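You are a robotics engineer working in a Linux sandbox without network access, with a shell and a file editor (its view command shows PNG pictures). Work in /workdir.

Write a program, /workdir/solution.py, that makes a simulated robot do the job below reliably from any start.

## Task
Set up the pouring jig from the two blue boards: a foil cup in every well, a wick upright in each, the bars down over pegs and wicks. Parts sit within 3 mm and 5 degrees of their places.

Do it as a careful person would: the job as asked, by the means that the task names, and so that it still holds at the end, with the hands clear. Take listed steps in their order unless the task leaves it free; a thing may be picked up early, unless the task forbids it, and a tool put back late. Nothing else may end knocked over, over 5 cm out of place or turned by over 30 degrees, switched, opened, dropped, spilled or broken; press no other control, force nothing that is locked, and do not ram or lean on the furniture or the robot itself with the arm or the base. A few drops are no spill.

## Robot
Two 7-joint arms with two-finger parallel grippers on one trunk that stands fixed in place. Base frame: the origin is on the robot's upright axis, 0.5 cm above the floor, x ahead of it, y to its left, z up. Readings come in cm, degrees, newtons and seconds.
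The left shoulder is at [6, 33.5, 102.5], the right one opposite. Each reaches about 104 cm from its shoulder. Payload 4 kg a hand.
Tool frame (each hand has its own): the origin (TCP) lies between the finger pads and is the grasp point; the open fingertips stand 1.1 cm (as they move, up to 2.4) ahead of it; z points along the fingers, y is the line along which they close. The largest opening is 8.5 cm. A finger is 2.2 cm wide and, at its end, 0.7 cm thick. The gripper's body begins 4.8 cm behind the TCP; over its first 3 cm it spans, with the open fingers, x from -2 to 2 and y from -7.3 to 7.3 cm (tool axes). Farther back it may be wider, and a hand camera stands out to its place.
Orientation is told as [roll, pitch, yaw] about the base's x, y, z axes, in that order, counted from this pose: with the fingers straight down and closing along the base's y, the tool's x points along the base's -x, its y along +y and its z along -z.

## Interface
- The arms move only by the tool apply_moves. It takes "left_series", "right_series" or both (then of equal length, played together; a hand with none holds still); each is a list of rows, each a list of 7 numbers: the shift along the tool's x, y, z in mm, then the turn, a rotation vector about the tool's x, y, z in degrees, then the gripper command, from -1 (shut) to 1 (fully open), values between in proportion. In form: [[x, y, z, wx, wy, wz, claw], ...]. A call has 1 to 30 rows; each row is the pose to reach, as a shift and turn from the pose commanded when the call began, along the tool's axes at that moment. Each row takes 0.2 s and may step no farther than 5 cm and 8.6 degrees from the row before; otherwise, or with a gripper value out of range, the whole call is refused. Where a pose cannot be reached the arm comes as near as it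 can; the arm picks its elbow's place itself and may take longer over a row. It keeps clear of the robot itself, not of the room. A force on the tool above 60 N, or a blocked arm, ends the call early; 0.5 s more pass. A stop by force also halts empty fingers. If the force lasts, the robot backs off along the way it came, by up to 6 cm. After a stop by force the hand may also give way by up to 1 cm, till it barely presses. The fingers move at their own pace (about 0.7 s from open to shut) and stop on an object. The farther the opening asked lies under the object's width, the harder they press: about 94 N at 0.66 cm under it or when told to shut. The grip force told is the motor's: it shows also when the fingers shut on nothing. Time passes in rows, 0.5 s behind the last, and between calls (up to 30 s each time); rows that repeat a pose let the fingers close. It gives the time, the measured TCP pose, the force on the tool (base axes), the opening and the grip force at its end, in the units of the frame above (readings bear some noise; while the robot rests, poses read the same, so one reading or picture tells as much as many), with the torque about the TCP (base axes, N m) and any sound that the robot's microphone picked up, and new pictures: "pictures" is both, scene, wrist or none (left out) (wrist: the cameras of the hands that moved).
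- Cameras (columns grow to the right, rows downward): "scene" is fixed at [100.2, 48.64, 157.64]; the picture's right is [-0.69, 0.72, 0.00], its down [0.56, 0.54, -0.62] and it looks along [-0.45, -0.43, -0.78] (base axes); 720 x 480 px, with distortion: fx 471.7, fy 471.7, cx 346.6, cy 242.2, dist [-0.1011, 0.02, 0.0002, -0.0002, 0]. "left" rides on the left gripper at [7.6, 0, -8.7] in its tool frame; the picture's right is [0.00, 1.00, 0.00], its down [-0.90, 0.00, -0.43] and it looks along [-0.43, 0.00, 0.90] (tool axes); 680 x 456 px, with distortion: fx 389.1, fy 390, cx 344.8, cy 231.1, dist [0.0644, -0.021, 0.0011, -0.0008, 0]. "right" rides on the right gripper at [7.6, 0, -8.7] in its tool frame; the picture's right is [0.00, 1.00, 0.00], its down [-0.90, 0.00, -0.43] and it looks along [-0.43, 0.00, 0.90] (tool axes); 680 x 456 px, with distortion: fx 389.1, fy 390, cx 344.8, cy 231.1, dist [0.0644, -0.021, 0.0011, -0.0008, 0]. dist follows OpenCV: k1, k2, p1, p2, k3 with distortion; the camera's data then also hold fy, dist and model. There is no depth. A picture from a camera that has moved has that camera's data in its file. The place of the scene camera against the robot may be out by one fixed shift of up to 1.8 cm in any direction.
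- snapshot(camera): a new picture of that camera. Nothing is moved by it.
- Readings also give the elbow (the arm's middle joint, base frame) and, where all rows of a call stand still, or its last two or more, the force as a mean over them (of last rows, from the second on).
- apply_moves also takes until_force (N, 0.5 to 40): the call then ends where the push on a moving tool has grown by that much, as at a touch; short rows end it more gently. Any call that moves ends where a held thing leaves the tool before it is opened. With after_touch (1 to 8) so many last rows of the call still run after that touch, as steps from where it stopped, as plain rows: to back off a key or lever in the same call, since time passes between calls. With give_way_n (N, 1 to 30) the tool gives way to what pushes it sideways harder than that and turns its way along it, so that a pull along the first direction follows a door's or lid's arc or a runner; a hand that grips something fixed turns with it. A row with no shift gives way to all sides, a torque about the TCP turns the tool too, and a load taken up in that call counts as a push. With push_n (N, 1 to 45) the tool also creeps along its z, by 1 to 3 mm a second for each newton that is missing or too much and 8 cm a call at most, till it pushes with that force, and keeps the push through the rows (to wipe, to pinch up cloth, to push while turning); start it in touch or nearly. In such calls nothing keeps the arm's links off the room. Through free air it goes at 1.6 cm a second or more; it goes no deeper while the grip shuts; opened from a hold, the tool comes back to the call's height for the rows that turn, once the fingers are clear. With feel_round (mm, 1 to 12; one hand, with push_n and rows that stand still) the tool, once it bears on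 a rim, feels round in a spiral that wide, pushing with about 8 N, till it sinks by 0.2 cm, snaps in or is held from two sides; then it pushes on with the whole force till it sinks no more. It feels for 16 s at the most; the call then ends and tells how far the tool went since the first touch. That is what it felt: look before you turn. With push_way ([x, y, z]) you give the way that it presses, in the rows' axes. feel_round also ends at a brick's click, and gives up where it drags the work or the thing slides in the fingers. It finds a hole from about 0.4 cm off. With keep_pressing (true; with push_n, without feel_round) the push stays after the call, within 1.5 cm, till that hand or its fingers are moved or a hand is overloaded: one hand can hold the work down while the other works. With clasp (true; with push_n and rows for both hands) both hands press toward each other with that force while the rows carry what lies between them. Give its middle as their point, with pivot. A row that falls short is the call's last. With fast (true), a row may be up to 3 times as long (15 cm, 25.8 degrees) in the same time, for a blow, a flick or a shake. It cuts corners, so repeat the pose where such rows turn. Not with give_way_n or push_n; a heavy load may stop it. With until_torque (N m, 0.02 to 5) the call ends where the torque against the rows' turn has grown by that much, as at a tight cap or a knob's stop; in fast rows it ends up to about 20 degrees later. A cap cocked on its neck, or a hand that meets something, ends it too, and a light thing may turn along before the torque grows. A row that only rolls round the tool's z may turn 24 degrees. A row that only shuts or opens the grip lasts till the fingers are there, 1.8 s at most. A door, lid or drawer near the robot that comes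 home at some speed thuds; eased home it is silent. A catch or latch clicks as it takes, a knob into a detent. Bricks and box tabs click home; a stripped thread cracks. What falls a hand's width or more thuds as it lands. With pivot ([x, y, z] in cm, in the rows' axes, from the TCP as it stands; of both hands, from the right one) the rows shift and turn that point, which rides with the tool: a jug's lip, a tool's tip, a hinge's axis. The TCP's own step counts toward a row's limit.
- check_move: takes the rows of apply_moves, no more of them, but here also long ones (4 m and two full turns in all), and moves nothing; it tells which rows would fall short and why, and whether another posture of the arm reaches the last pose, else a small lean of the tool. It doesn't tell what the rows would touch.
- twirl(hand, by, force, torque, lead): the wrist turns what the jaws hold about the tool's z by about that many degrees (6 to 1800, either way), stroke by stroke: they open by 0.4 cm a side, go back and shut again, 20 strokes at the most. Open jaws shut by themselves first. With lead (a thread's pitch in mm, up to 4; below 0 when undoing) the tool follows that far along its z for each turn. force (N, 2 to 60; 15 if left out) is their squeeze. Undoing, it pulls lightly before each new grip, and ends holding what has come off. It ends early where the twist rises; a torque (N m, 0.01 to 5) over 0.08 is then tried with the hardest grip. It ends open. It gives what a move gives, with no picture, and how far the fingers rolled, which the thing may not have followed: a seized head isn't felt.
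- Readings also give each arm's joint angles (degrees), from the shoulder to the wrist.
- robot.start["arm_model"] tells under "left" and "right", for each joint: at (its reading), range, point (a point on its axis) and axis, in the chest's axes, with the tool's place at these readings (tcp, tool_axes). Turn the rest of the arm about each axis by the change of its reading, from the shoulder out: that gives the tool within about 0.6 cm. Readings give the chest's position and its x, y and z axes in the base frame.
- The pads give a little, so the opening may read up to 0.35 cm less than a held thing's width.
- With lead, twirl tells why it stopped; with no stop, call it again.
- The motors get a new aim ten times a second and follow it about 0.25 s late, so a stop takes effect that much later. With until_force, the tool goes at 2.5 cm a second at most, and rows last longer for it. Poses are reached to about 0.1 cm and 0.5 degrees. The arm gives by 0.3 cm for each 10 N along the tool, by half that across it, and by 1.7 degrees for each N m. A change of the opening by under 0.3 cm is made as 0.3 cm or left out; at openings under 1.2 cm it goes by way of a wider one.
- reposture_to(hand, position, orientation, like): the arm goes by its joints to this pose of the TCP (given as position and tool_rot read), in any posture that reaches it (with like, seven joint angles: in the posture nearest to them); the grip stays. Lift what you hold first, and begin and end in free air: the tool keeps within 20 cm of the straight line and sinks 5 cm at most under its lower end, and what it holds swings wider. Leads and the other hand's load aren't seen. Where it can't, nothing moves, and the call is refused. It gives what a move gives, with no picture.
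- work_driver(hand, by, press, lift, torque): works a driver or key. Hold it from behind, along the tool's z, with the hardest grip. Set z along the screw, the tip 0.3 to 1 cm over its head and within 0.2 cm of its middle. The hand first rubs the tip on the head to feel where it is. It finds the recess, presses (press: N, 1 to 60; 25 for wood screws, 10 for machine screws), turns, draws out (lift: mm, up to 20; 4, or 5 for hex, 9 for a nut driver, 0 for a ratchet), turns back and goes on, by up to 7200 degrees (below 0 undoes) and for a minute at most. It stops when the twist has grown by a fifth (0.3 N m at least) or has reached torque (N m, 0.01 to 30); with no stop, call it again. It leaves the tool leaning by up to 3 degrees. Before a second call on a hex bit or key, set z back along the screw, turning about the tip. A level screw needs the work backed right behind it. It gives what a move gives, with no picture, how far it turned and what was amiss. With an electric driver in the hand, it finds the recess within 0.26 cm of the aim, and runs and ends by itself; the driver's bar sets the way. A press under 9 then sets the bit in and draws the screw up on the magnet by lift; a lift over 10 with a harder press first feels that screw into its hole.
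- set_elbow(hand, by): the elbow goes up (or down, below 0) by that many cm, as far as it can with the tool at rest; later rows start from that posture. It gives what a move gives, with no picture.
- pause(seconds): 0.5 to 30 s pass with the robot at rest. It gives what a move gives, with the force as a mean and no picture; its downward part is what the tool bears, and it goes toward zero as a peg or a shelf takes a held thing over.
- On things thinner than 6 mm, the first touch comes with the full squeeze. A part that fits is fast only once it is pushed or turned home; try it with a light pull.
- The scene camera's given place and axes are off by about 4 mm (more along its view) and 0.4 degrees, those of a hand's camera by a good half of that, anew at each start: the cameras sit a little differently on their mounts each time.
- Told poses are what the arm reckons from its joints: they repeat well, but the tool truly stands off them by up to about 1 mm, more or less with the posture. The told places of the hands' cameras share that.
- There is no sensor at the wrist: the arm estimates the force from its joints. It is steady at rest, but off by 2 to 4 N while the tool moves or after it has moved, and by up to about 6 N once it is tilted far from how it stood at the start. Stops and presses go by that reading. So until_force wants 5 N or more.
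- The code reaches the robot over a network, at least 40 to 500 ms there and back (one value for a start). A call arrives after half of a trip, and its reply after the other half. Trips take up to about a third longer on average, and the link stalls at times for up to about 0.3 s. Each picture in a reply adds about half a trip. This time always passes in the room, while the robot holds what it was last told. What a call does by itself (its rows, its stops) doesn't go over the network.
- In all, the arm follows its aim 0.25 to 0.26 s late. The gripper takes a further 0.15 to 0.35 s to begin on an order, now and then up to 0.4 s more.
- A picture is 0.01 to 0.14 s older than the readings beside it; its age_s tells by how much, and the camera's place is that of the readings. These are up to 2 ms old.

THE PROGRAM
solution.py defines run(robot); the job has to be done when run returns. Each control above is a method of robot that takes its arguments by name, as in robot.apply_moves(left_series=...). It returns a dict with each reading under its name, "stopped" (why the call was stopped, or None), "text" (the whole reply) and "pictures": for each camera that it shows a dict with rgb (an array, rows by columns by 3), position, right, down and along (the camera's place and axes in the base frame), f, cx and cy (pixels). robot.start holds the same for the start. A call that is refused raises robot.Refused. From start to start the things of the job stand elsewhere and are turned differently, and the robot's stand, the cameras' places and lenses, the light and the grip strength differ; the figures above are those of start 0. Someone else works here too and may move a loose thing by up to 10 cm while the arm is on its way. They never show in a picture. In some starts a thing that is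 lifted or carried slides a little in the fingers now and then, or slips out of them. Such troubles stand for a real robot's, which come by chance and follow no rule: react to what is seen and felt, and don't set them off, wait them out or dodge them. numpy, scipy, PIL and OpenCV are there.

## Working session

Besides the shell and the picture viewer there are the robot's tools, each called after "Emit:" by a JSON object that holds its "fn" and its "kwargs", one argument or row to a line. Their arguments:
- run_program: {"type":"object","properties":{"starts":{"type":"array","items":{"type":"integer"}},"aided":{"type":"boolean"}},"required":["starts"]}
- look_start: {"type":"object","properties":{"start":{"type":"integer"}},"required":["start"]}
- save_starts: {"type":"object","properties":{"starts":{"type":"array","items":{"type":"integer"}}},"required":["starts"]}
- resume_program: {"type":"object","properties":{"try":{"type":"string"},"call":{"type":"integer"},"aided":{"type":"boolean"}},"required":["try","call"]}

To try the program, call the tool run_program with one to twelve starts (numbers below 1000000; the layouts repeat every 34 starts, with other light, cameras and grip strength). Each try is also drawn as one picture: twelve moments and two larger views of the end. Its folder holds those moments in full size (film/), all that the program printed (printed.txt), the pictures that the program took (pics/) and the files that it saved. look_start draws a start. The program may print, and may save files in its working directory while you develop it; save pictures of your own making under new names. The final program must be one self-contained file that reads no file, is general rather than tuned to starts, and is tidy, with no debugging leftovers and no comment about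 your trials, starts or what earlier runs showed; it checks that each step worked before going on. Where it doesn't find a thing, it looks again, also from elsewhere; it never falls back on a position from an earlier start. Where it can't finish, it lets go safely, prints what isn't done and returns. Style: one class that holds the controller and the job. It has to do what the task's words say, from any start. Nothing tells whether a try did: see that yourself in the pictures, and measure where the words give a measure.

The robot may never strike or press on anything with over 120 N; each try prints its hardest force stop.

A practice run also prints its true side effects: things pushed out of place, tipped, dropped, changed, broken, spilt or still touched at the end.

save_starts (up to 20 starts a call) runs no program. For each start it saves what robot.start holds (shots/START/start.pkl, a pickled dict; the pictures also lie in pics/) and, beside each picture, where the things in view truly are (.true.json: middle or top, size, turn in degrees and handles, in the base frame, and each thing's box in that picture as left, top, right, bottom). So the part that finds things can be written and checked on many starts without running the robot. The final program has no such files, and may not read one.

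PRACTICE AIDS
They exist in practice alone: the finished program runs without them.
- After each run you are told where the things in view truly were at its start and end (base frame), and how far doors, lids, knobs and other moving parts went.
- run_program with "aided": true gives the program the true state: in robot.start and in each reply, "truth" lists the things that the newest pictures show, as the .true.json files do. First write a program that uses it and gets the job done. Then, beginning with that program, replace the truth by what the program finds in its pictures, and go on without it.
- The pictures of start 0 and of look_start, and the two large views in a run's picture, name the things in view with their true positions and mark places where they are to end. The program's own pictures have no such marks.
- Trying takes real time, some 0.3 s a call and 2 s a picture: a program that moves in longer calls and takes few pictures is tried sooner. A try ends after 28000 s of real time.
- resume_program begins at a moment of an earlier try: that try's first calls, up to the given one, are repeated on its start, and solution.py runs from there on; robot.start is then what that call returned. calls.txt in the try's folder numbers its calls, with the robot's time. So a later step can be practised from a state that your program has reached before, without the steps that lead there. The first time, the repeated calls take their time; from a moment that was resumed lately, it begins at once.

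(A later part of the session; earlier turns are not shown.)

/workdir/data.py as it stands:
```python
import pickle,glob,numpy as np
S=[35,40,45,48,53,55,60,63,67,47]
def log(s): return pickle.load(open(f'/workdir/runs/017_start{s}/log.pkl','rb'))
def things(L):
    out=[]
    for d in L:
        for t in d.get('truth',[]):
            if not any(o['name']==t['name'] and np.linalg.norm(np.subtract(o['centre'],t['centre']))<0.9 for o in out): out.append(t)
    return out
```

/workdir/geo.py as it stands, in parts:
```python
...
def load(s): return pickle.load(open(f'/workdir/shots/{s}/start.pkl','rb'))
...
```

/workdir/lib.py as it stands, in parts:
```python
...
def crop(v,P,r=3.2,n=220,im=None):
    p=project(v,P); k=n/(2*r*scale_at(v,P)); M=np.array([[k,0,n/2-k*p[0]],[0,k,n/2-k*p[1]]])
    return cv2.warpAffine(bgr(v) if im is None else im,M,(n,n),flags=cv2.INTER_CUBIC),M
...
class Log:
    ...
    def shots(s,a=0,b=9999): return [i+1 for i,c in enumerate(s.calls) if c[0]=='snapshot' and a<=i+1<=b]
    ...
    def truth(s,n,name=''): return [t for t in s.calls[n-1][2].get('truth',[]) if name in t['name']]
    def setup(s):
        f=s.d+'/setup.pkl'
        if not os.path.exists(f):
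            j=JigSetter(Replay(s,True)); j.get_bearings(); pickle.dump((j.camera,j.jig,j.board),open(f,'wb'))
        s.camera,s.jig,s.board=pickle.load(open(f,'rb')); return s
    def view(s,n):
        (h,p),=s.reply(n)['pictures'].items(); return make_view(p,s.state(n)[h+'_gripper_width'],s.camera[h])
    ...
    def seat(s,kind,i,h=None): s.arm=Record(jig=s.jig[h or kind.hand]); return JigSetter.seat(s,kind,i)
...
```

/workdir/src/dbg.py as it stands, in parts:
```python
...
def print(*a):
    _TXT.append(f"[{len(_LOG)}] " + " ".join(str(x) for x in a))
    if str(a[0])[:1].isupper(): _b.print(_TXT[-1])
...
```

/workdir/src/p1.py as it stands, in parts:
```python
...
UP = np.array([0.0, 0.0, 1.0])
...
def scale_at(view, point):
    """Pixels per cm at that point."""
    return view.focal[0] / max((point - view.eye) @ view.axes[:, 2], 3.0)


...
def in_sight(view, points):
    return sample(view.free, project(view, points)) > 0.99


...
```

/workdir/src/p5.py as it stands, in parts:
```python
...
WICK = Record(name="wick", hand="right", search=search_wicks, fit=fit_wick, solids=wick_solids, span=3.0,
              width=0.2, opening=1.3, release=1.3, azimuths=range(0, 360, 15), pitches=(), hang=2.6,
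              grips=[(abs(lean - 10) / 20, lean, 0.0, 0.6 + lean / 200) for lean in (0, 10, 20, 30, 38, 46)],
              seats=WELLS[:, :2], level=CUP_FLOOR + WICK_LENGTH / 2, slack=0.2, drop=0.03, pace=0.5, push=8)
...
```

```bash
cd /workdir && cat src/p1.py
```

```text
"""Sets up a tea light pouring jig: a cup in every well, a wick in every cup, bars on top.

Lengths are in cm, angles in degrees, places in the robot's base frame.
"""
from contextlib import suppress
from functools import cache
from itertools import permutations, product
from types import SimpleNamespace as Record

import cv2
import numpy as np
from scipy.spatial.transform import Rotation

# The robot.
HANDS = ("left", "right")
SHOULDER = {"left": np.array([6.0, 33.5, 102.5]), "right": np.array([6.0, -33.5, 102.5])}
UPPER_ARM, FOREARM, WRIST_BACK = 42.1, 31.4, 31.0
WRIST_FAR = 71.8                        # how far the wrist's centre may be from the shoulder
WRIST_ALOFT = np.array([48.0, 0.0, 34.0])
CAMERA_AT = np.array([7.6, 0.0, -8.7])
CAMERA_TILT = 25.5
WIDE_OPEN, NARROW_OPEN = 8.5, 0.7
FELT = 0.19                             # the least mean grip force that stands out from the noise
UP = np.array([0.0, 0.0, 1.0])
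DOWN = np.diag([1.0, -1.0, -1.0])       # tool axes with the fingers down and the camera ahead
TOLD_ZERO = np.diag([-1.0, 1.0, -1.0])  # tool axes from which the robot counts its orientations
HAND_BOXES = [(-2.0, 2.0, -4.0, 4.0, -7.8, -4.8), (-4.3, 4.3, -4.3, 4.3, -31.0, -7.8),
              (3.5, 9.8, -2.2, 2.2, -12.5, -8.0), (4.3, 7.5, -4.7, 4.7, -17.0, -14.0)]
PAD_EDGES = np.array([                  # edges of an open finger that its camera sees, in the tool frame
    [(1.1, 4.91, -2.4), (1.1, 4.91, -0.8)], [(1.1, 4.4, -2.4), (1.1, 4.4, 0.3)],
    [(-1.1, 4.26, -2.4), (-1.1, 4.26, 0.2)], [(-0.4, 4.25, 1.06), (0.4, 4.25, 1.06)],
    [(1.0, 4.38, 0.85), (1.0, 4.75, 0.85)], [(0.68, 4.5, -2.65), (0.68, 4.8, -2.65)]])

# The things. Heights count from the table top.
TABLE_GUESS = 76.0                      # only where the first look begins
JIG_HALF, JIG_TOP, WELL_FLOOR, WELL_RADIUS = np.array([12.5, 7.1]), 1.9, 1.4, 2.1
PEG_TOP, PEG_CAP = 5.5, 5.38
SAFE_HEIGHT = 6.4                       # nothing moves sideways below this
ELBOW_HEIGHT = 14.0                     # an elbow that sinks below this is lifted
COLUMNS = (-8.7, -2.9, 2.9, 8.7)
WELLS = np.array([(a, b, WELL_FLOOR) for a in COLUMNS for b in (-2.6, 2.6)])
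PEGS = np.array([(a, b, PEG_CAP) for a in COLUMNS for b in (-5.9, 5.9)])
BOARD_TOP = 0.8
BOARD_HALF = {"left": np.array([9.75, 9.75]), "right": np.array([13.0, 8.5])}
CUP_RADIUS, CUP_HEIGHT, CUP_FLOOR = 1.94, 1.6, 1.58
WICK_LENGTH, TAB_RADIUS = 3.5, 0.625
LYING_TILT, LYING_HEIGHT = 98.5, 0.38   # how a wick rests on its tab's edge and its tip
BAR_HALF, BAR_HOLES, HOLE_RADII = np.array([7.0, 0.9, 0.45]), (-5.9, -2.6, 2.6, 5.9), (0.51, 0.45, 0.45, 0.51)

# Where a camera looks from: its aim's shift outward and to the left, its distance, its tilt outward
# and to the left, and its spin.
OVERHEAD_STATIONS = [(-3, 0, 30, 0, 0, 0), (-3, 0, 28, 12, 15, 0)]
CALIBRATION_STATIONS = [(0, 0, 22, 0, 20, 60), (-7, 0, 22, -10, 0, 25), (0, 0, 22, 0, -20, -60),
                        (0, 9, 22, 20, 0, -25), (0, 0, 17, 8, 0, 0), (0, -9, 22, 10, 0, 10)]
JIG_STATIONS = [(-2, 5, 22, -5, -22, 0), (-2, 4, 22, 25, 0, 0), (-2, -4, 22, 25, 0, 0), (-2, -5, 22, -5, 22, 0),
                (-2, 0, 24, -8, 0, 0)]
BOARD_STATIONS = [(-8, 8, 27, 10, -10, 0), (2, 8, 27, 0, -10, 0), (3, 0, 27, -3, 0, 0),
                  (2, -8, 27, 0, 10, 0), (-8, -8, 27, 10, 10, 0), (-9, 0, 27, 12, 0, 0)]
WIDE_STATIONS = [(17 * np.cos(a) - 3, 19 * np.sin(a), 30, 5, 0, 0) for a in np.radians(range(180, -180, -40))]
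CLOSE_STATIONS = [(-1, 0, 21, 24, -17, 0), (-1, 0, 21, 24, 17, 0), (-1, 0, 21, -8, 0, 0)]


# ---------------------------------------------------------------- geometry

def unit(v):
    return v / np.maximum(np.linalg.norm(v, axis=-1, keepdims=True), 1e-15)


def turn(axis, degrees):
    return cv2.Rodrigues(np.asarray(axis, float) * np.radians(degrees))[0]


def heading(v):
    return np.degrees(np.arctan2(v[1], v[0]))


def wrap(degrees, period=360.0):
    return (degrees + period / 2) % period - period / 2


def tilt_of(axis):
    return np.degrees(np.arctan2(np.hypot(axis[0], axis[1]), axis[2]))


def swing(axis):
    """The shortest turn from upright to that axis."""
    return turn(unit(np.array([1e-9 - axis[1], axis[0], 0.0])), tilt_of(axis))


def thing_at(middle, axes, score=1.0):
    """A cup, wick or bar; the last of its axes is upright once it is in place."""
    return Record(middle=middle, axes=axes, axis=axes[:, 2], score=score)


def distance(one, other):
    return np.linalg.norm(one.middle - other.middle)


def placed(pose, points):
    """Points of a thing that stands level at pose (x, y, z, yaw), in the base frame."""
    return np.asarray(points, float) @ turn(UP, pose[3]).T + pose[:3]


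def tip_ahead(opening):
    """How far the finger tips stand ahead of the TCP."""
    return np.interp(opening, [1.8, 3.0, 4.5, 6.0, 8.5], [2.42, 2.35, 2.17, 1.88, 1.1])


def finger_boxes(opening):
    """One finger and its links as boxes in the tool frame: (half x, y from, y to, z from, z to)."""
    y, z = opening / 2, tip_ahead(opening)
    return [(1.1, y, y + 0.7, z - 1.2, z), (1.15, y, y + 1.35, z - 3.75, z - 1.2),
            (1.4, y, y + 3.2, z - 5.2, z - 3.75), (1.9, min(y, 2.0), min(y + 5.6, 7.3), -7.8, z - 5.2)]


def outline(half, z, step):
    """Points round a rectangle, and the outward direction at each."""
    points, normals = [], []
    for axis, sign in product((0, 1), (-1, 1)):
        for along in np.arange(0.6 - half[1 - axis], half[1 - axis] - 0.5, step):
            point, normal = np.array([along, along, z]), np.zeros(3)
            point[axis], normal[axis] = sign * half[axis], sign
            points.append(point)
            normals.append(normal)
    return np.array(points), np.array(normals)


# ---------------------------------------------------------------- pictures

def make_view(picture, opening, camera):
    """A hand camera's picture with its corrected place and the pixels that the fingers leave free."""
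    axes = np.stack([picture[k] for k in ("right", "down", "along")], 1).astype(float)
    view = Record(rgb=picture["rgb"].astype(np.float32), told=(np.array(picture["position"], float), axes),
                  focal=np.array([picture["f"], picture["fy"]]), dist=picture["dist"],
                  middle=np.array([picture["cx"], picture["cy"]]))
    view.log = np.log(cv2.GaussianBlur(view.rgb, (0, 0), 0.7) + 12)
    view.blue = view.log[..., 2] - view.log[..., 0]
    view.pale = (view.log[..., 0] + view.log[..., 2]) / 2 - np.abs(view.blue - camera.grey)
    on_tool = mounted(Record(**{**vars(view), "told": camera.told}), camera.mount)
    hidden = np.zeros(view.blue.shape, np.uint8)
    for (x, y0, y1, z0, z1), side in product(finger_boxes(opening), (-1, 1)):
        corners = product((-x, x), (side * y0, side * y1), (max(z0, -6.0), min(z1 + 0.6, tip_ahead(opening))))
        cv2.fillConvexPoly(hidden, cv2.convexHull(project(on_tool, list(corners)).astype(np.int32)), 1)
    hidden = cv2.dilate(hidden, np.ones((15, 15), np.uint8))
    hidden[:3], hidden[-3:], hidden[:, :3], hidden[:, -3:] = 1, 1, 1, 1
    view.free = (1 - hidden).astype(np.float32)
    return mounted(view, camera.mount)


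def mounted(view, mount):
    """The view with its camera shifted and turned by mount, in the camera's own axes."""
    eye, axes = view.told
    view.eye = eye + axes @ mount[:3]
    view.axes = axes @ Rotation.from_rotvec(mount[3:], degrees=True).as_matrix()
    return view


def project(view, points):
    local = (np.asarray(points, float) - view.eye) @ view.axes
    x, y = np.moveaxis(local[..., :2] / np.maximum(local[..., 2:], 0.5), -1, 0)
    k1, k2, p1, p2, k3 = view.dist
    r = np.minimum(x * x + y * y, 2.0)
    gain = 1 + r * (k1 + r * (k2 + r * k3))
    bent = [x * gain + 2 * p1 * x * y + p2 * (r + 2 * x * x), y * gain + 2 * p2 * x * y + p1 * (r + 2 * y * y)]
    return np.stack(bent, -1) * view.focal + view.middle


def scale_at(view, point):
    """Pixels per cm at that point."""
    return view.focal[0] / max((point - view.eye) @ view.axes[:, 2], 3.0)


def sample(image, pixels):
    grid = np.ascontiguousarray(pixels, np.float32).reshape(len(pixels) if pixels.ndim > 1 else 1, -1, 2)
    values = cv2.remap(image, grid, None, cv2.INTER_LINEAR, borderMode=cv2.BORDER_REPLICATE)
    return values.reshape(pixels.shape[:-1] + image.shape[2:])


def in_sight(view, points):
    return sample(view.free, project(view, points)) > 0.99


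def level_grid(middle, half, step):
    """A level grid of points round middle; rows run along x."""
    xs, ys = (np.arange(-h, h + step / 2, step) for h in half)
    return np.stack(np.broadcast_arrays(xs[:, None], ys[None], 0.0), -1) + middle


def crest(profiles):
    """Where each row is highest, counted from its middle to a part of a sample, and how high."""
    rows, best = np.arange(len(profiles)), profiles[:, 1:-1].argmax(1) + 1
    a, b, c = (profiles[rows, best + k] for k in (-1, 0, 1))
    part = np.clip((a - c) / np.minimum(2 * (a - 2 * b + c), -1e-9), -1, 1)
    return best + part - (profiles.shape[1] - 1) / 2, np.where((b >= a) & (b >= c), b, 0.0)


def cross_cuts(view, points, tangents, reach):
    """Short pixel lines across a curve: their middles, directions and samples half a pixel apart."""
    pixels = project(view, points)
    along = unit(project(view, points + 0.05 * tangents) - pixels + 1e-9)
    across = np.stack([-along[:, 1], along[:, 0]], 1)
    count = int(2 * reach * scale_at(view, points.mean(0))) + 4
    return pixels, across, pixels[:, None] + across[:, None] * np.arange(-count, count + 1)[:, None] / 2


def find_edges(view, points, tangents, reach):
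    """The sharpest change of colour across a curve: pixels, directions across, and which count."""
    pixels, across, cuts = cross_cuts(view, points, tangents, reach)
    colours = cv2.GaussianBlur(sample(view.rgb, cuts), (9, 1), 1.6)
    shift, sharp = crest(np.linalg.norm(colours[:, 2:] - colours[:, :-2], axis=2))
    return pixels + across * shift[:, None] / 2, across, (sharp > 4) & (sample(view.free, cuts).min(1) > 0.99)


def find_spot(view, image, point, radius, reach):
    """The round bright spot of image nearest to a point: its pixel and its contrast."""
    scale, pixel = scale_at(view, point), project(view, point)
    size, span = radius * scale, int(reach * scale) + 2
    pad = int(4 * size) + 2
    steps = np.arange(-span - pad, span + pad + 1.0)
    patch = sample(image, np.stack(np.meshgrid(steps, steps), -1) + pixel)
    blob = cv2.GaussianBlur(patch, (0, 0), 0.6 * size) - cv2.GaussianBlur(patch, (0, 0), 1.1 * size)
    blob = blob[pad:-pad, pad:-pad]
    row, column = np.unravel_index(blob.argmax(), blob.shape)
    shift, contrast = crest(np.array([blob[row], blob[:, column]]))
    return pixel + shift, contrast.min() * (sample(view.free, pixel + shift) > 0.99)


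def robust_fit(misses, state, scale, stiffness):
    """Gauss-Newton steps in which large misses count less and less; stiffness draws the state to zero."""
    state = np.array(state, float)
    spring = np.eye(len(state)) * stiffness
    for width in scale * np.array([4.0, 2.5, 1.5, 1.0, 1.0, 1.0]):
        miss = misses(state)
        slopes = np.stack([(misses(state + 1e-3 * step) - miss) / 1e-3 for step in np.eye(len(state))], 1)
        weighed = slopes / (1 + (miss[:, None] / width) ** 2)
        state -= np.linalg.solve(weighed.T @ slopes + spring + 1e-3 * np.eye(len(state)),
                                 weighed.T @ miss + spring @ state)
    return state


def stamp(points, weights, step):
    """A filter kernel that sums weights at these level offsets."""
    cells = np.round(points[:, :2] / step).astype(int)
    half = np.abs(cells).max()
    kernel = np.zeros((2 * half + 1, 2 * half + 1), np.float32)
    np.add.at(kernel, tuple((cells + half).T), weights)
    return kernel


def slide(image, kernel):
    return cv2.filter2D(image.astype(np.float32), -1, kernel, borderType=cv2.BORDER_REPLICATE)


def ring_scores(view, grid, step, radius, faint):
    """For each point of a level grid, how much of a ring round it is lined with edges (1 at most)."""
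    pixels = project(view, grid)
    flat = cv2.GaussianBlur(sample(view.log, pixels), (0, 0), 0.6)
    edge = ((np.gradient(flat, axis=0) + 1j * np.gradient(flat, axis=1)) ** 2).mean(2)
    edge *= sample(view.free, pixels) / (np.abs(edge) + faint ** 2)
    angles = np.linspace(0, 2 * np.pi, 180, endpoint=False)
    ring = radius * np.stack([np.cos(angles), np.sin(angles)], 1)
    return (slide(edge.real, stamp(ring, np.cos(2 * angles) / 180, step))
            + slide(edge.imag, stamp(ring, np.sin(2 * angles) / 180, step)))


# ---------------------------------------------------------------- finding the jig and the boards

def search_jig(views, table, middle, half):
    """The pose at which eight rings lie like the wells, or None."""
    step = 0.16
    grid = level_grid([*middle[:2], table + JIG_TOP], half, step)
    rings = np.max([ring_scores(v, grid + UP * rise, step, radius, 0.025) for v in views
                    for rise, radius in ((0.0, WELL_RADIUS), (WELL_FLOOR + CUP_HEIGHT - JIG_TOP, CUP_RADIUS))], 0)
    rings = cv2.GaussianBlur(cv2.dilate(rings, np.ones((3, 3), np.uint8)), (0, 0), 0.8)
    best, pose = 0.38, None
    for yaw in np.arange(-180.0, 0.0, 1.5):
        score = slide(rings, stamp(WELLS @ turn(UP, yaw).T, 1 / 8, step))
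        if score.max() > best:
            best, pose = score.max(), np.array([*grid.reshape(-1, 3)[score.argmax()][:2], table, yaw])
    return pose


def jig_marks(view, pose, reach):
    """The jig's top edges and (counted thrice) peg caps in a view: points on the jig, pixels and directions."""
    points, normals = outline(JIG_HALF, JIG_TOP, 1.2)
    world, outward = placed(pose, points), normals @ turn(UP, pose[3]).T
    pixels, across, good = find_edges(view, world, np.cross(UP, outward), reach)
    good &= ((view.eye - world) * outward).sum(1) < 0
    marks = list(zip(points[good], pixels[good], across[good]))
    for peg in PEGS:
        pixel, contrast = find_spot(view, view.blue, placed(pose, peg), 0.22, reach)
        if contrast > 0.04:
            marks += [(peg, pixel, way) for way in np.eye(2)] * 3
    return [np.array([m[k] for m in marks]).reshape(-1, size) for k, size in enumerate((3, 2, 2))]


def mark_misses(view, pose, marks):
    points, pixels, across = marks
    return ((project(view, placed(pose, points)) - pixels) * across).sum(1)


def fit_jig(views, pose, reaches=(0.5, 0.25), freedom=3):
    """Refines the jig's x, y and yaw (with freedom 4, also its height); tells if its marks agree."""
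    ways = np.eye(4)[[0, 1, 3, 2][:freedom]]
    for reach in reaches:
        marks = [jig_marks(v, pose, reach) for v in views]

        def misses(x):
            return np.concatenate([mark_misses(v, pose + x @ ways, m) for v, m in zip(views, marks)])
        pose = pose + robust_fit(misses, np.zeros(freedom), 3 * reach, 0.3) @ ways
    agree = np.abs(misses(np.zeros(freedom))) < 3.3
    pegs = agree[np.concatenate([points[:, 2] == PEG_CAP for points, _, _ in marks])].reshape(-1, 6).all(1).sum()
    due = sum(in_sight(view, placed(pose, PEGS)).sum() for view in views)
    return pose, agree.sum() > max(16, 0.55 * len(agree)) and pegs > 0.4 * due


def calibrate(views, pose, camera):
    """Sets the camera's true place and its grey from its finger pads and views all round the jig.

    Gives the jig's pose, or None where the views do not agree on one.
    """
    pads = Record(**{**vars(views[0]), "told": camera.told, "free": np.ones_like(views[0].free),
                     "rgb": np.mean([v.rgb for v in views], 0)})
    ends = np.concatenate([PAD_EDGES, PAD_EDGES * [1, -1, 1]])
    points = np.linspace(ends[:, 0], ends[:, 1], 6).reshape(-1, 3)
    tangents = np.tile(unit(ends[:, 1] - ends[:, 0]), (6, 1))
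    state = np.r_[fit_jig(views, pose, (1.0, 0.6), 4)[0], camera.mount]
    for reach, scale, pad_weight in ((0.6, 1.5, 0), (0.3, 0.6, 0), (0.3, 1.0, 4), (0.2, 0.6, 4)):
        marks = [jig_marks(mounted(v, state[4:]), state[:4], reach) for v in views]
        pixels, across, good = find_edges(mounted(pads, state[4:]), points, tangents, reach / 2.5)

        def misses(x):
            on_jig = [mark_misses(mounted(v, x[4:]), x[:4], m) for v, m in zip(views, marks)]
            on_pads = ((project(mounted(pads, x[4:]), points) - pixels) * across).sum(1)[good]
            return np.concatenate(on_jig + [on_pads] * pad_weight)
        state = robust_fit(misses, state, scale, scale ** 2 * np.repeat([0, 20, 60], [4, 5, 1]))
    alone = [fit_jig([mounted(view, state[4:])], state[:4]) for view in views]
    if sum(not found or np.abs(pose - state[:4])[:2].max() > 0.2 for pose, found in alone) > 2:
        return None
    camera.mount = state[4:]
    face = list(product([1.1], (-4.65, 4.65), np.linspace(-2.3, 0.0, 8)))
    red, _, blue = np.log(sample(pads.rgb, project(mounted(pads, camera.mount), face)).mean(0) + 12)
    camera.grey = blue - red
    return state[:4]


def search_board(views, table, middle, half, board_half):
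    """The pose of the blue rectangle of that size, or None."""
    step = 0.3
    grid = level_grid([*middle[:2], table + BOARD_TOP], half, step)
    slope, seen = np.zeros((2,) + grid.shape[:2]), 1e-6
    for view in views:
        pixels = project(view, grid)
        change = np.array(np.gradient(cv2.GaussianBlur(sample(view.blue, pixels), (0, 0), 0.8)))
        free = sample(view.free, pixels)
        slope, seen = slope + free * change / (np.hypot(*change) + 0.12), seen + free
    points, normals = outline(board_half, 0.0, step)
    best, pose = 0.3, None
    for yaw in np.arange(-180.0, 0.0, 1.5):
        spin = turn(UP, yaw).T
        score = sum(slide(slope[k] / seen, stamp(points @ spin, -(normals @ spin)[:, k] / len(points), step))
                    for k in (0, 1))
        if score.max() > best:
            best, pose = score.max(), np.array([*grid.reshape(-1, 3)[score.argmax()][:2], table, yaw])
    return pose
```

```bash
cd /workdir && cat > t67.py <<'E'
from lib import *
L=Log('050_start282').setup()
for n in (64,94,150,354,486,632):
    print(n,[{k:v for k,v in t.items() if k not in('name','box')} for t in L.truth(n,'wick') if abs(list(t.values())[1][1]-7)<1 and list(t.values())[1][0]>73])
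s=L.seat(WICK,7); R=[]
for ns in (L.shots(78,82)+L.shots(86,88),L.shots(90,94)+L.shots(346,348),L.shots(624,632)):
    R.append(np.hstack([crop(L.view(n),s.middle-.8*UP,2.6,320)[0] for n in ns]))
cv2.imwrite('v.png',np.vstack(R))
E
python3 t67.py
```

```text
64 [{'centre': [75.6, 7.2, 80.1], 'size': [1.3, 1.2, 3.5], 'yaw': 52.0, 'tilt': 7, 'foot_top_z': [78.3, 81.9]}]
94 [{'centre': [75.6, 7.2, 80.1], 'size': [1.3, 1.2, 3.5], 'yaw': 52.0, 'tilt': 7, 'foot_top_z': [78.3, 81.9]}]
150 [{'centre': [75.6, 7.2, 80.1], 'size': [1.3, 1.2, 3.5], 'yaw': 52.0, 'tilt': 7, 'foot_top_z': [78.3, 81.9]}]
354 [{'centre': [75.5, 7.1, 80.1], 'size': [1.3, 1.2, 3.5], 'yaw': 52.0, 'tilt': 9, 'foot_top_z': [78.3, 82.0]}]
486 [{'centre': [75.3, 7.0, 80.1], 'size': [1.3, 1.2, 3.5], 'yaw': 53.0, 'tilt': 12, 'foot_top_z': [78.3, 82.0]}]
632 [{'centre': [75.5, 7.1, 80.1], 'size': [1.3, 1.2, 3.5], 'yaw': -53.0, 'tilt': 1, 'foot_top_z': [78.3, 81.8]}]
```

View /workdir/v.png

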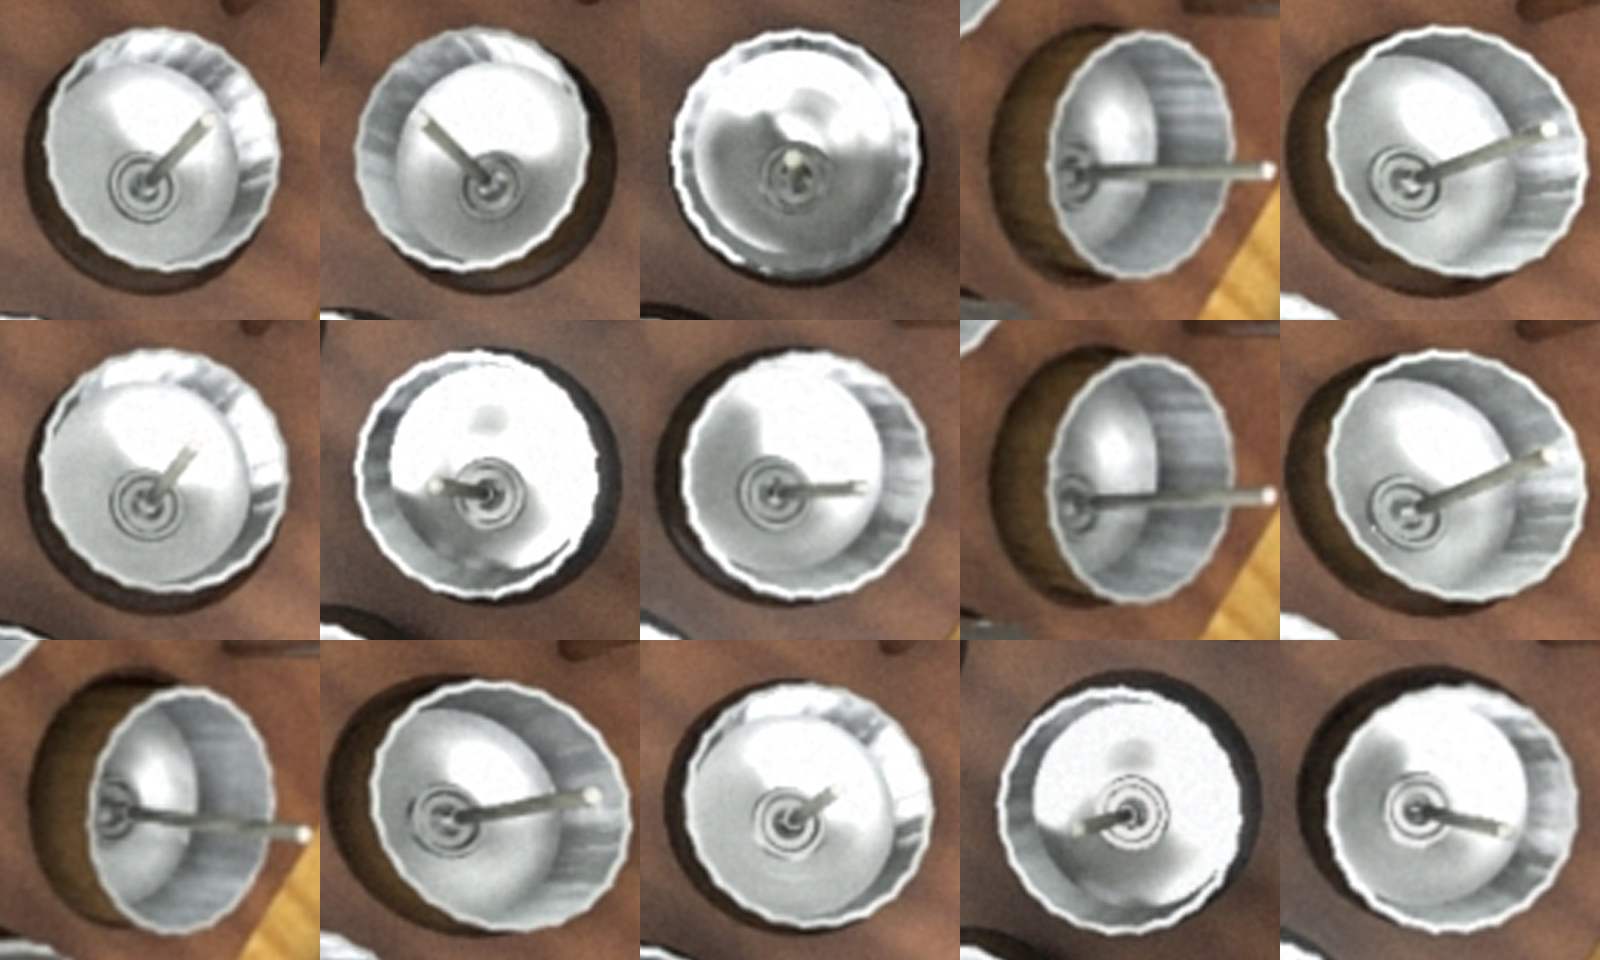

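```bash
cd /workdir && cat src/p5.py
```

```text
# ---------------------------------------------------------------- planning the hand's poses

def tool_axes(azimuth, lean):
    """Fingers that lean toward that azimuth, with the camera on top (underneath for a lean below 0)."""
    return turn(UP, azimuth) @ turn([0, -1, 0], lean) @ DOWN


def twist_of(hand, pose):
    """How far the hand is turned from having its camera on the side away from the shoulder."""
    m = pose[1] @ DOWN
    return wrap(heading([m[0, 0] + m[1, 1], m[1, 0] - m[0, 1]]) - heading(pose[0] - SHOULDER[hand]))


def plain_joints(hand, pose):
    """Roughly the joint angles for a pose with the elbow up and the wrist not flipped."""
    side = -np.sign(SHOULDER[hand][1])
    return np.array([side * heading(pose[0] - SHOULDER[hand]), 25, 0, 75, 0, 60, side * twist_of(hand, pose)])


def wrist_of(hand, pose):
    """The wrist's centre, counted from the shoulder."""
    return pose[0] - WRIST_BACK * pose[1][:, 2] - SHOULDER[hand]


def least_reach(wrist):
    """How far out the wrist has to stay at its height; any nearer, the arm folds up and drops its elbow."""
    return 32.7 - 0.6 * wrist[2]


def in_reach(hand, pose):
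    """The pose, shifted on the level if the wrist is too near the shoulder or too far from it."""
    wrist = wrist_of(hand, pose)
    out, most = np.hypot(*wrist[:2]), np.sqrt((WRIST_FAR + 1.0) ** 2 - wrist[2] ** 2)
    return shifted(pose, (np.clip(out, least_reach(wrist), most) / out - 1) * wrist * [1, 1, 0])


def strain(hand, pose, leeway=0.0):
    """How awkward a pose is for the arm; infinite where it is out of reach."""
    wrist = wrist_of(hand, pose)
    far, twist = np.linalg.norm(wrist), abs(twist_of(hand, pose))
    if np.hypot(*wrist[:2]) < least_reach(wrist) or far > WRIST_FAR + leeway or twist > 135 + 4 * leeway:
        return np.inf
    droop = np.degrees(np.arccos((FOREARM ** 2 + far ** 2 - UPPER_ARM ** 2) / (2 * FOREARM * far)))
    forearm = turn(UP, heading(wrist)) @ turn([0, 1, 0], tilt_of(wrist) + droop)
    fingers = forearm.T @ pose[1][:, 2]
    if tilt_of(fingers) > 108 + 2 * leeway:
        return np.inf
    return 0.6 * (twist / 135) ** 2 + 0.12 * max(far - 69, 0) + 3.0 * max(0.4 - fingers[0], 0)


def view_pose(hand, point, distance, out, side, spin):
    """The pose from which the camera sees a point, tilted outward and sideways about as asked."""
    options = []
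    for extra in np.arange(-45.0, 60.0, 2.5):
        camera = (turn(UP, heading(point - SHOULDER[hand])) @ turn([0, -1, 0], out + extra)
                  @ turn([1, 0, 0], side) @ turn(UP, spin))
        axes = camera @ tool_axes(0, CAMERA_TILT)
        pose = point + distance * camera[:, 2] - axes @ CAMERA_AT, axes
        options.append((strain(hand, pose) + abs(extra) / 25, pose))
    return least(options)[1]


@cache
def hand_points(opening):
    """Points on the hand's surface in the tool frame, and the margin that each stands for."""
    boxes = [(box, 1.5) for box in HAND_BOXES]
    for (x, y0, y1, z0, z1), step in zip(finger_boxes(opening), (0.3, 0.5, 1.0, 1.5)):
        boxes += [((-x, x, side * y0, side * y1, z0, z1), step) for side in (-1, 1)]
    points, margins = [], []
    for box, step in boxes:
        ends = np.reshape(box, (3, 2))
        grid = np.array(list(product(*(np.linspace(a, b, int(abs(b - a) / step) + 2) for a, b in ends))))
        grid = grid[np.isclose(grid[..., None], ends).any((1, 2))]
        points.append(grid)
        margins.append(np.full(len(grid), 0.6 * (step - 0.3)))
    return np.concatenate(points), np.concatenate(margins)


def block(middle, axes, half):
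    return Record(middle=middle, axes=axes, half=np.array(half), radius=None)


def tube(middle, axis, radius, half):
    """A ring of that radius about an axis; half holds its half width and half height."""
    return Record(middle=middle, axes=swing(axis), half=np.array(half), radius=radius)


def slab(pose, half, top):
    return block(pose[:3], turn(UP, pose[3]), [*half, top])


def cup_solids(cup):
    return [tube(cup.middle, cup.axis, CUP_RADIUS - 0.06, (0.06, CUP_HEIGHT / 2))]


def wick_solids(wick):
    return [tube(wick.middle, wick.axis, 0.0, (0.15, WICK_LENGTH / 2)),
            tube(foot_of(wick), wick.axis, 0.0, (TAB_RADIUS, 0.1))]


def bar_solids(bar):
    return [block(bar.middle - 0.4 * UP, bar.axes, BAR_HALF + [0, 0, 0.4])]


def gaps(points, solid):
    local = np.abs((points - solid.middle) @ solid.axes)
    if solid.radius is not None:
        local = np.stack([np.abs(np.hypot(local[:, 0], local[:, 1]) - solid.radius), local[:, 2]], 1)
    beyond = local - solid.half
    return np.linalg.norm(np.maximum(beyond, 0), axis=1) + np.minimum(beyond.max(1), 0)


def crowding(pose, opening, solids, leeway):
    """What the narrow gaps round the hand cost; infinite where the hand would touch."""
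    points, margins = hand_points(opening)
    points = pose[0] + points @ pose[1].T
    low = points[:, 2] < points[:, 2].min() + SAFE_HEIGHT
    room = np.array([(gaps(points[low], solid) - margins[low]).min() for solid in solids])
    return np.inf if room.min() < 0.02 - leeway else 5.0 * (np.maximum(0.6 - room, 0) ** 2).sum()


def least(options):
    """The cheapest of options (cost, what); what is None where all cost infinitely much."""
    return min([(np.inf, None)] + options, key=lambda option: option[0])


def cheapest(hand, options, opening, solids, leeway=0.0):
    """Of options (cost, pose), the one that costs least with the arm's strain and the crowding added."""
    best = np.inf, None
    options = [(cost + strain(hand, pose, 3 * leeway), pose) for cost, pose in options]
    for cost, pose in sorted(options, key=lambda option: option[0]):
        if cost >= best[0]:
            break
        best = least([best, (cost + crowding(pose, opening, solids, leeway), pose)])
    return best


def lowest(pose, opening):
    points, margins = hand_points(opening)
    return pose[0][2] + (points @ pose[1][2] - margins).min()


def sunk(pose, surfaces):
    """The pose lowered till the shut fingers just touch a surface, if that takes under 4 mm."""
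    points = pose[0] + hand_points(0.0)[0] @ pose[1].T
    depths = [d for d in np.arange(0.0, 0.4, 0.02) if min(gaps(points - d * UP, s).min() for s in surfaces) < 0.02]
    return shifted(pose, -min(depths, default=0.0) * UP)


def tips_at(point, axes, opening):
    """The pose with the middle of the finger tips at that point."""
    return point - axes[:, 2] * tip_ahead(opening), axes


def shifted(pose, shift):
    return pose[0] + shift, pose[1]


def carried(pose, point, rotation, goal):
    """The pose after a point that rides with the hand has been turned about and brought to goal."""
    return goal + rotation @ (pose[0] - point), rotation @ pose[1]


def riding(part, before, after):
    """A held part after the hand has gone from one pose to another."""
    return thing_at(*carried((part.middle, part.axes), before[0], after[1] @ before[1].T, after[0]))


def between_pads(part, pose):
    """A held part as the pads centre and align it: with its y along theirs."""
    closing = pose[1][:, 1]
    way = unit(np.cross(closing, part.axis))
    return thing_at(part.middle - closing * ((part.middle - pose[0]) @ closing),
                    np.stack([way, closing, np.cross(way, closing)], 1), part.score)


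def slid(kind, view, part):
    """A held part as that view shows it, wherever it may have slid or turned to between the pads."""
    way, closing, _ = part.axes.T
    fits = [kind.fit([view], thing_at(part.middle + shift * way, turn(closing, pitch) @ part.axes), held=True)
            for shift, pitch in product(np.linspace(-1.6, 1.6, 11), kind.pitches)]

    def likelihood(fit):
        return fit.score - distance(fit, part) / 15 - min(1.3 * np.linalg.norm(fit.axis - part.axis), 0.27)
    return max(fits, key=likelihood, default=part)


def path_between(hand, start, end, pace):
    """Poses a row apart, on which the wrist never winds past its stop and level things stay level."""
    spin = (twist_of(hand, end) - twist_of(hand, start)
            + wrap(heading(end[0] - SHOULDER[hand]) - heading(start[0] - SHOULDER[hand])))
    rest = Rotation.from_matrix(start[1].T @ turn(UP, -spin) @ end[1]).as_rotvec(degrees=True)
    count = int(max(np.linalg.norm(end[0] - start[0]) / pace, (abs(spin) + np.linalg.norm(rest)) / 8.2)) + 1
    return [(start[0] + part * (end[0] - start[0]), turn(UP, part * spin) @ start[1] @ turn(rest, part))
            for part in np.arange(1, count + 1) / count]


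def grip_poses(kind, thing, grip):
    """Options (cost, pose), all round a thing, for holding it with that grip."""
    cost, lean, ahead, height = grip
    return [(cost / 2, tips_at(thing.middle + thing.axes @ turn(UP, azimuth) @ [ahead, 0, height],
                               thing.axes @ tool_axes(azimuth, lean), kind.width)) for azimuth in kind.azimuths]


def crossing_poses(wick, lean):
    """Options (cost, pose) for pinching a lying wick with the fingers at that angle to its stem."""
    options = []
    for roll, along, depth in product((0, -8, 8, -16, 16), np.arange(1.0, 3.3, 0.3), (0.6, 0.3, 0.22, 0.15)):
        axes = wick.axes @ tool_axes(heading(wick.axis) + roll + 180 * (lean < 0), lean)
        through = unit(axes[:, 2] - (axes[:, 2] @ wick.axis) * wick.axis)
        corner = 1.1 * np.clip(axes[:, 0] @ through / 0.3, -1, 1) * axes[:, 0]
        options.append((abs(roll) / 12 + 0.08 / depth ** 2 + 2 * max(along - 2.6, 0),
                        tips_at(foot_of(wick) + along * wick.axis + depth * through - corner, axes, 0.0)))
    return options


def tab_poses(wick):
    """Options (cost, pose) for pinching a lying wick's tab by its faces, over the stem or beside it."""
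    options = []
    places = [(x, 0, -0.27) for x in np.linspace(-0.9, 0.9, 7)] + list(product((-1.37, 1.37), [0], (0.15, 0.4)))
    for side, lean, place in product((-90, 90), range(-45, 46, 15), places):
        axes = levelling(wick, 90).T @ tool_axes(heading(wick.axis) + side, lean)
        options.append((abs(lean) / 30 + abs(place[0]), tips_at(foot_of(wick) + axes @ place, axes, 0.0)))
    return options


def levelling(wick, tilt):
    """The shortest turn that brings a wick to that tilt."""
    return turn(unit(np.cross(UP, wick.axis)), tilt - tilt_of(wick.axis))


def standing_poses(wick, take, lean, spots):
    """Options (cost, pose) for standing a wick, pinched at that angle to its stem, on one of the spots."""
    options = []
    for spot, azimuth, slant in product(spots, range(0, 360, 15), (0, 10, 20)):
        rotation = turn(UP, azimuth) @ wick.axes.T @ turn(take[1][:, 1], -slant * np.sign(lean))
        goal = spot + UP * (0.15 + TAB_RADIUS * np.sin(np.radians(slant)))
        options.append(((slant / 20) ** 2 + (abs(lean) - slant) / 30, carried(take, foot_of(wick), rotation, goal)))
    return options


def laying_poses(hand, wick, take, spots):
    """Options (cost, pose) for laying a wick on one of the spots, turned so that it is easy to take again."""
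    options = []
    for spot, azimuth in product(spots, range(0, 360, 15)):
        rotation = turn(UP, azimuth) @ levelling(wick, LYING_TILT)
        retake = tips_at(spot, tool_axes(heading(-rotation @ wick.axis), 56), 0.0)
        options.append((8 + 2 * strain(hand, retake), carried(take, wick.middle, rotation, spot + 0.7 * UP)))
    return options


def pushing_poses(bar, way, stroke, solids):
    """Options (cost, pose) for the shut fingers behind a bar's end, from which they are free to make that stroke."""
    options = []
    for side, lean in product((1, -1), (0, 10, 20, 30)):
        axes = tool_axes(heading(-side * way), side * lean)
        corner = bar.middle - (BAR_HALF[0] + 0.5 + lean / 80) * way - 0.15 * UP
        pose = tips_at(corner + 1.1 * side * axes[:, 0], axes, 0.0)
        options.append((lean / 30 + max(crowding(shifted(pose, part * stroke), 0.0, solids, 0.0)
                                        for part in np.linspace(0, 1, 5)), pose))
    return options


# ---------------------------------------------------------------- the kinds of part
#
# hand: the arm on their side. span: how far round its last place a part is sought.
# width, opening, release: the fingers' gap on the part, before taking it, and on letting it go.
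# azimuths: from where it may be gripped. pitches: how it may turn between the pads. hang: how far it hangs under them.
# grips: cost, the fingers' lean, and their tips' place from the part's middle (ahead and up).
# seats, level, slack: where its middle belongs on the jig, how high, and how far off it may be.
# drop, pace, push: from how high it is let go, cm a row on the way down, and the force that ends that way.

CUP = Record(name="cup", hand="left", search=search_cups, fit=fit_cup, solids=cup_solids, span=5.0,
             width=3.85, opening=4.6, release=4.3, azimuths=range(0, 360, 10), pitches=range(-24, 25, 12), hang=1.0,
             grips=[(abs(lean - 20) / 15, lean, 0.0, 1.1 * np.sin(np.radians(lean)) - 0.25)
                    for lean in (10, 20, 30, 40)],
             seats=WELLS[:, :2], level=WELL_FLOOR + CUP_HEIGHT / 2, slack=0.27, drop=0.12, pace=0.5, push=8)
WICK = Record(name="wick", hand="right", search=search_wicks, fit=fit_wick, solids=wick_solids, span=3.0,
              width=0.2, opening=1.3, release=1.3, azimuths=range(0, 360, 15), pitches=(), hang=2.6,
              grips=[(abs(lean - 10) / 20, lean, 0.0, 0.6 + lean / 200) for lean in (0, 10, 20, 30, 38, 46)],
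              seats=WELLS[:, :2], level=CUP_FLOOR + WICK_LENGTH / 2, slack=0.2, drop=0.03, pace=0.5, push=8)
BAR = Record(name="bar", hand="right", search=search_bars, fit=fit_bar, solids=bar_solids, span=8.0,
             width=1.8, opening=2.6, release=2.6, azimuths=(0, 180), pitches=(-8, 0, 8), hang=0.6,
             grips=[(abs(lean - 20) / 20 + abs(ahead) / 2, lean, ahead, 1.1 * np.sin(np.radians(lean)) - 0.37)
                    for lean in (10, 20, 30, 38, 46) for ahead in (0.0, -1.5, -3.0, -6.0, 6.0)],
             seats=[(a, 0.0) for a in COLUMNS], level=WELL_FLOOR + CUP_HEIGHT + BAR_HALF[2], slack=0.27,
             drop=0.15, pace=0.2, push=28)
BAR_ON_EDGE = Record(**{**vars(BAR), "width": 1.0, "opening": 2.2, "release": 3.4, "hang": 1.2})
KINDS = (CUP, WICK, BAR)


def lies(kind, part):
    """Whether a part has fallen over, so that it cannot be seated straight away."""
    return kind is WICK and tilt_of(part.axis) > 10
```

```bash
cd /workdir && cat > t68.py <<'E'
from lib import *
import collections
for d in sorted(glob.glob('/workdir/runs/*/log.pkl')):
    r=d.split('/')[-2]
    try: st,calls=pickle.load(open(d,'rb'))
    except Exception: continue
    S=collections.OrderedDict()
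    for n,c in enumerate(calls):
        if c[0]!='snapshot': continue
        for t in c[2].get('truth',[]):
            if 'wick' in t['name'] and 3<=t.get('tilt',0)<=45: S.setdefault((tuple(t['centre']),t['tilt']),[]).append(n+1)
    S={k:(v[0],len(v)) for k,v in S.items() if len(v)>1}
    if S: print(r,S)
E
python3 t68.py | cut -c1-330; grep -n "def peaks" -A12 src/p2.py; grep -n "def leaning" -A8 src/p2.py; grep -n "def circle" -A8 src/p2.py
```

```text
028_start188 {((62.8, 1.7, 79.2), 8): (123, 98), ((63.3, 7.5, 79.9), 23): (402, 45), ((57.6, 7.5, 80.2), 3): (451, 38)}
036_start190 {((65.7, 15.4, 79.7), 42): (1, 2)}
050_start282 {((75.6, 7.2, 80.1), 7): (1, 96), ((75.5, 7.2, 80.1), 8): (245, 39), ((75.5, 7.1, 80.1), 9): (346, 25), ((75.4, 7.1, 80.1), 10): (412, 25), ((75.3, 7.0, 80.1), 12): (478, 25)}
18:def peaks(score, grid, least, apart, most):
19-    """The highest points of a map that lie well apart."""
20-    score, found = score.copy(), []
21-    while len(found) < most and score.max() > least:
22-        found.append(grid.reshape(-1, 3)[score.argmax()])
23-        score[np.linalg.norm(grid - found[-1], axis=-1) < apart] = least
24-    return found
25-
26-
27-def rim_scores(view, middles, axes):
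28-    """How clearly a pale rim shows for each middle and axis, and the part of it that is in sight."""
29-    base, spokes = middles.mean(0), circle(axes, 20)
30-    shifts = (project(view, middles) - project(view, base))[:, None, None].astype(np.float32)
12:def leaning(tilts, count):
13-    """Directions at these tilts from upright, count of them all round for each."""
14-    return np.array([turn(UP, 360 * k / count) @ turn([0, 1, 0], tilt) @ UP
15-                     for tilt in tilts for k in range(count if tilt else 1)])
16-
17-
18-def peaks(score, grid, least, apart, most):
19-    """The highest points of a map that lie well apart."""
20-    score, found = score.copy(), []
5:def circle(axes, count):
6-    """Unit vectors all round each of these axes."""
7-    first = unit(np.cross(axes, [0.8, 0.5, 0.01]))
8-    angles = np.linspace(0, 2 * np.pi, count, endpoint=False)[:, None]
9-    return first[..., None, :] * np.cos(angles) + np.cross(axes, first)[..., None, :] * np.sin(angles)
10-
11-
12-def leaning(tilts, count):
13-    """Directions at these tilts from upright, count of them all round for each."""
```

```bash
cd /workdir && cp -r src src_bak9 && cat sub.py && python3 - <<'E'
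from lib import *
L=Log('028_start188').setup(); print(L.jig,L.board)
R=[]
for P,a,b in (([62.8,1.7,79.2],123,400),([63.3,7.5,79.9],402,700)):
    P=np.array(P); V=[(n,v) for n in L.shots(a,b) for v in [L.view(n)] if in_sight(v,P) and any(np.allclose(t['centre'],P) for t in L.truth(n,'wick'))]
    print([n for n,v in V])
    V=sorted(V[:25],key=lambda x:-scale_at(x[1],P))[:6]
    R.append(np.hstack([crop(v,P,3.5,260)[0] for n,v in V]))
cv2.imwrite('v.png',np.vstack(R))
E
```

```text
def sub(f,*pairs):
    s=open('/workdir/src/'+f+'.py').read()
    for a,b in pairs:
        assert a in s,(f,a); s=s.replace(a,b)
    open('/workdir/src/'+f+'.py','w').write(s)
def put(f,name,text):
    """replace def `name` (function or method) by text"""
    import re
    s=open('/workdir/src/'+f+'.py').read()
    m=re.search(r'^( *)def '+name+r'\(',s,re.M); ind=len(m.group(1))
    e=re.search(r'\n\n+(?= {0,%d}\S)'%ind,s[m.start():])
    end=m.start()+e.start() if e else len(s.rstrip())
    open('/workdir/src/'+f+'.py','w').write(s[:m.start()]+text.strip('\n')+s[end:])
{'left': array([ 59.72,  -1.26,  75.81, -93.28]), 'right': array([ 59.84,  -1.27,  75.82, -93.39])} {'left': array([ 62.  ,  23.6 ,  75.81, -90.  ]), 'right': array([ 62.3 , -32.3 ,  75.81, -90.  ])}
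[123, 127, 138, 144, 158, 163, 180, 185, 203, 205, 207, 209, 211, 229, 231, 243, 245, 247, 249, 273, 280, 282, 284, 286, 288, 312, 319, 340, 342, 344, 346, 348, 366, 368, 382]
[402, 419, 426, 440, 451, 453, 455, 457, 459, 461, 464, 466, 468, 470, 472, 508, 510, 512, 514, 516, 518, 520]
```

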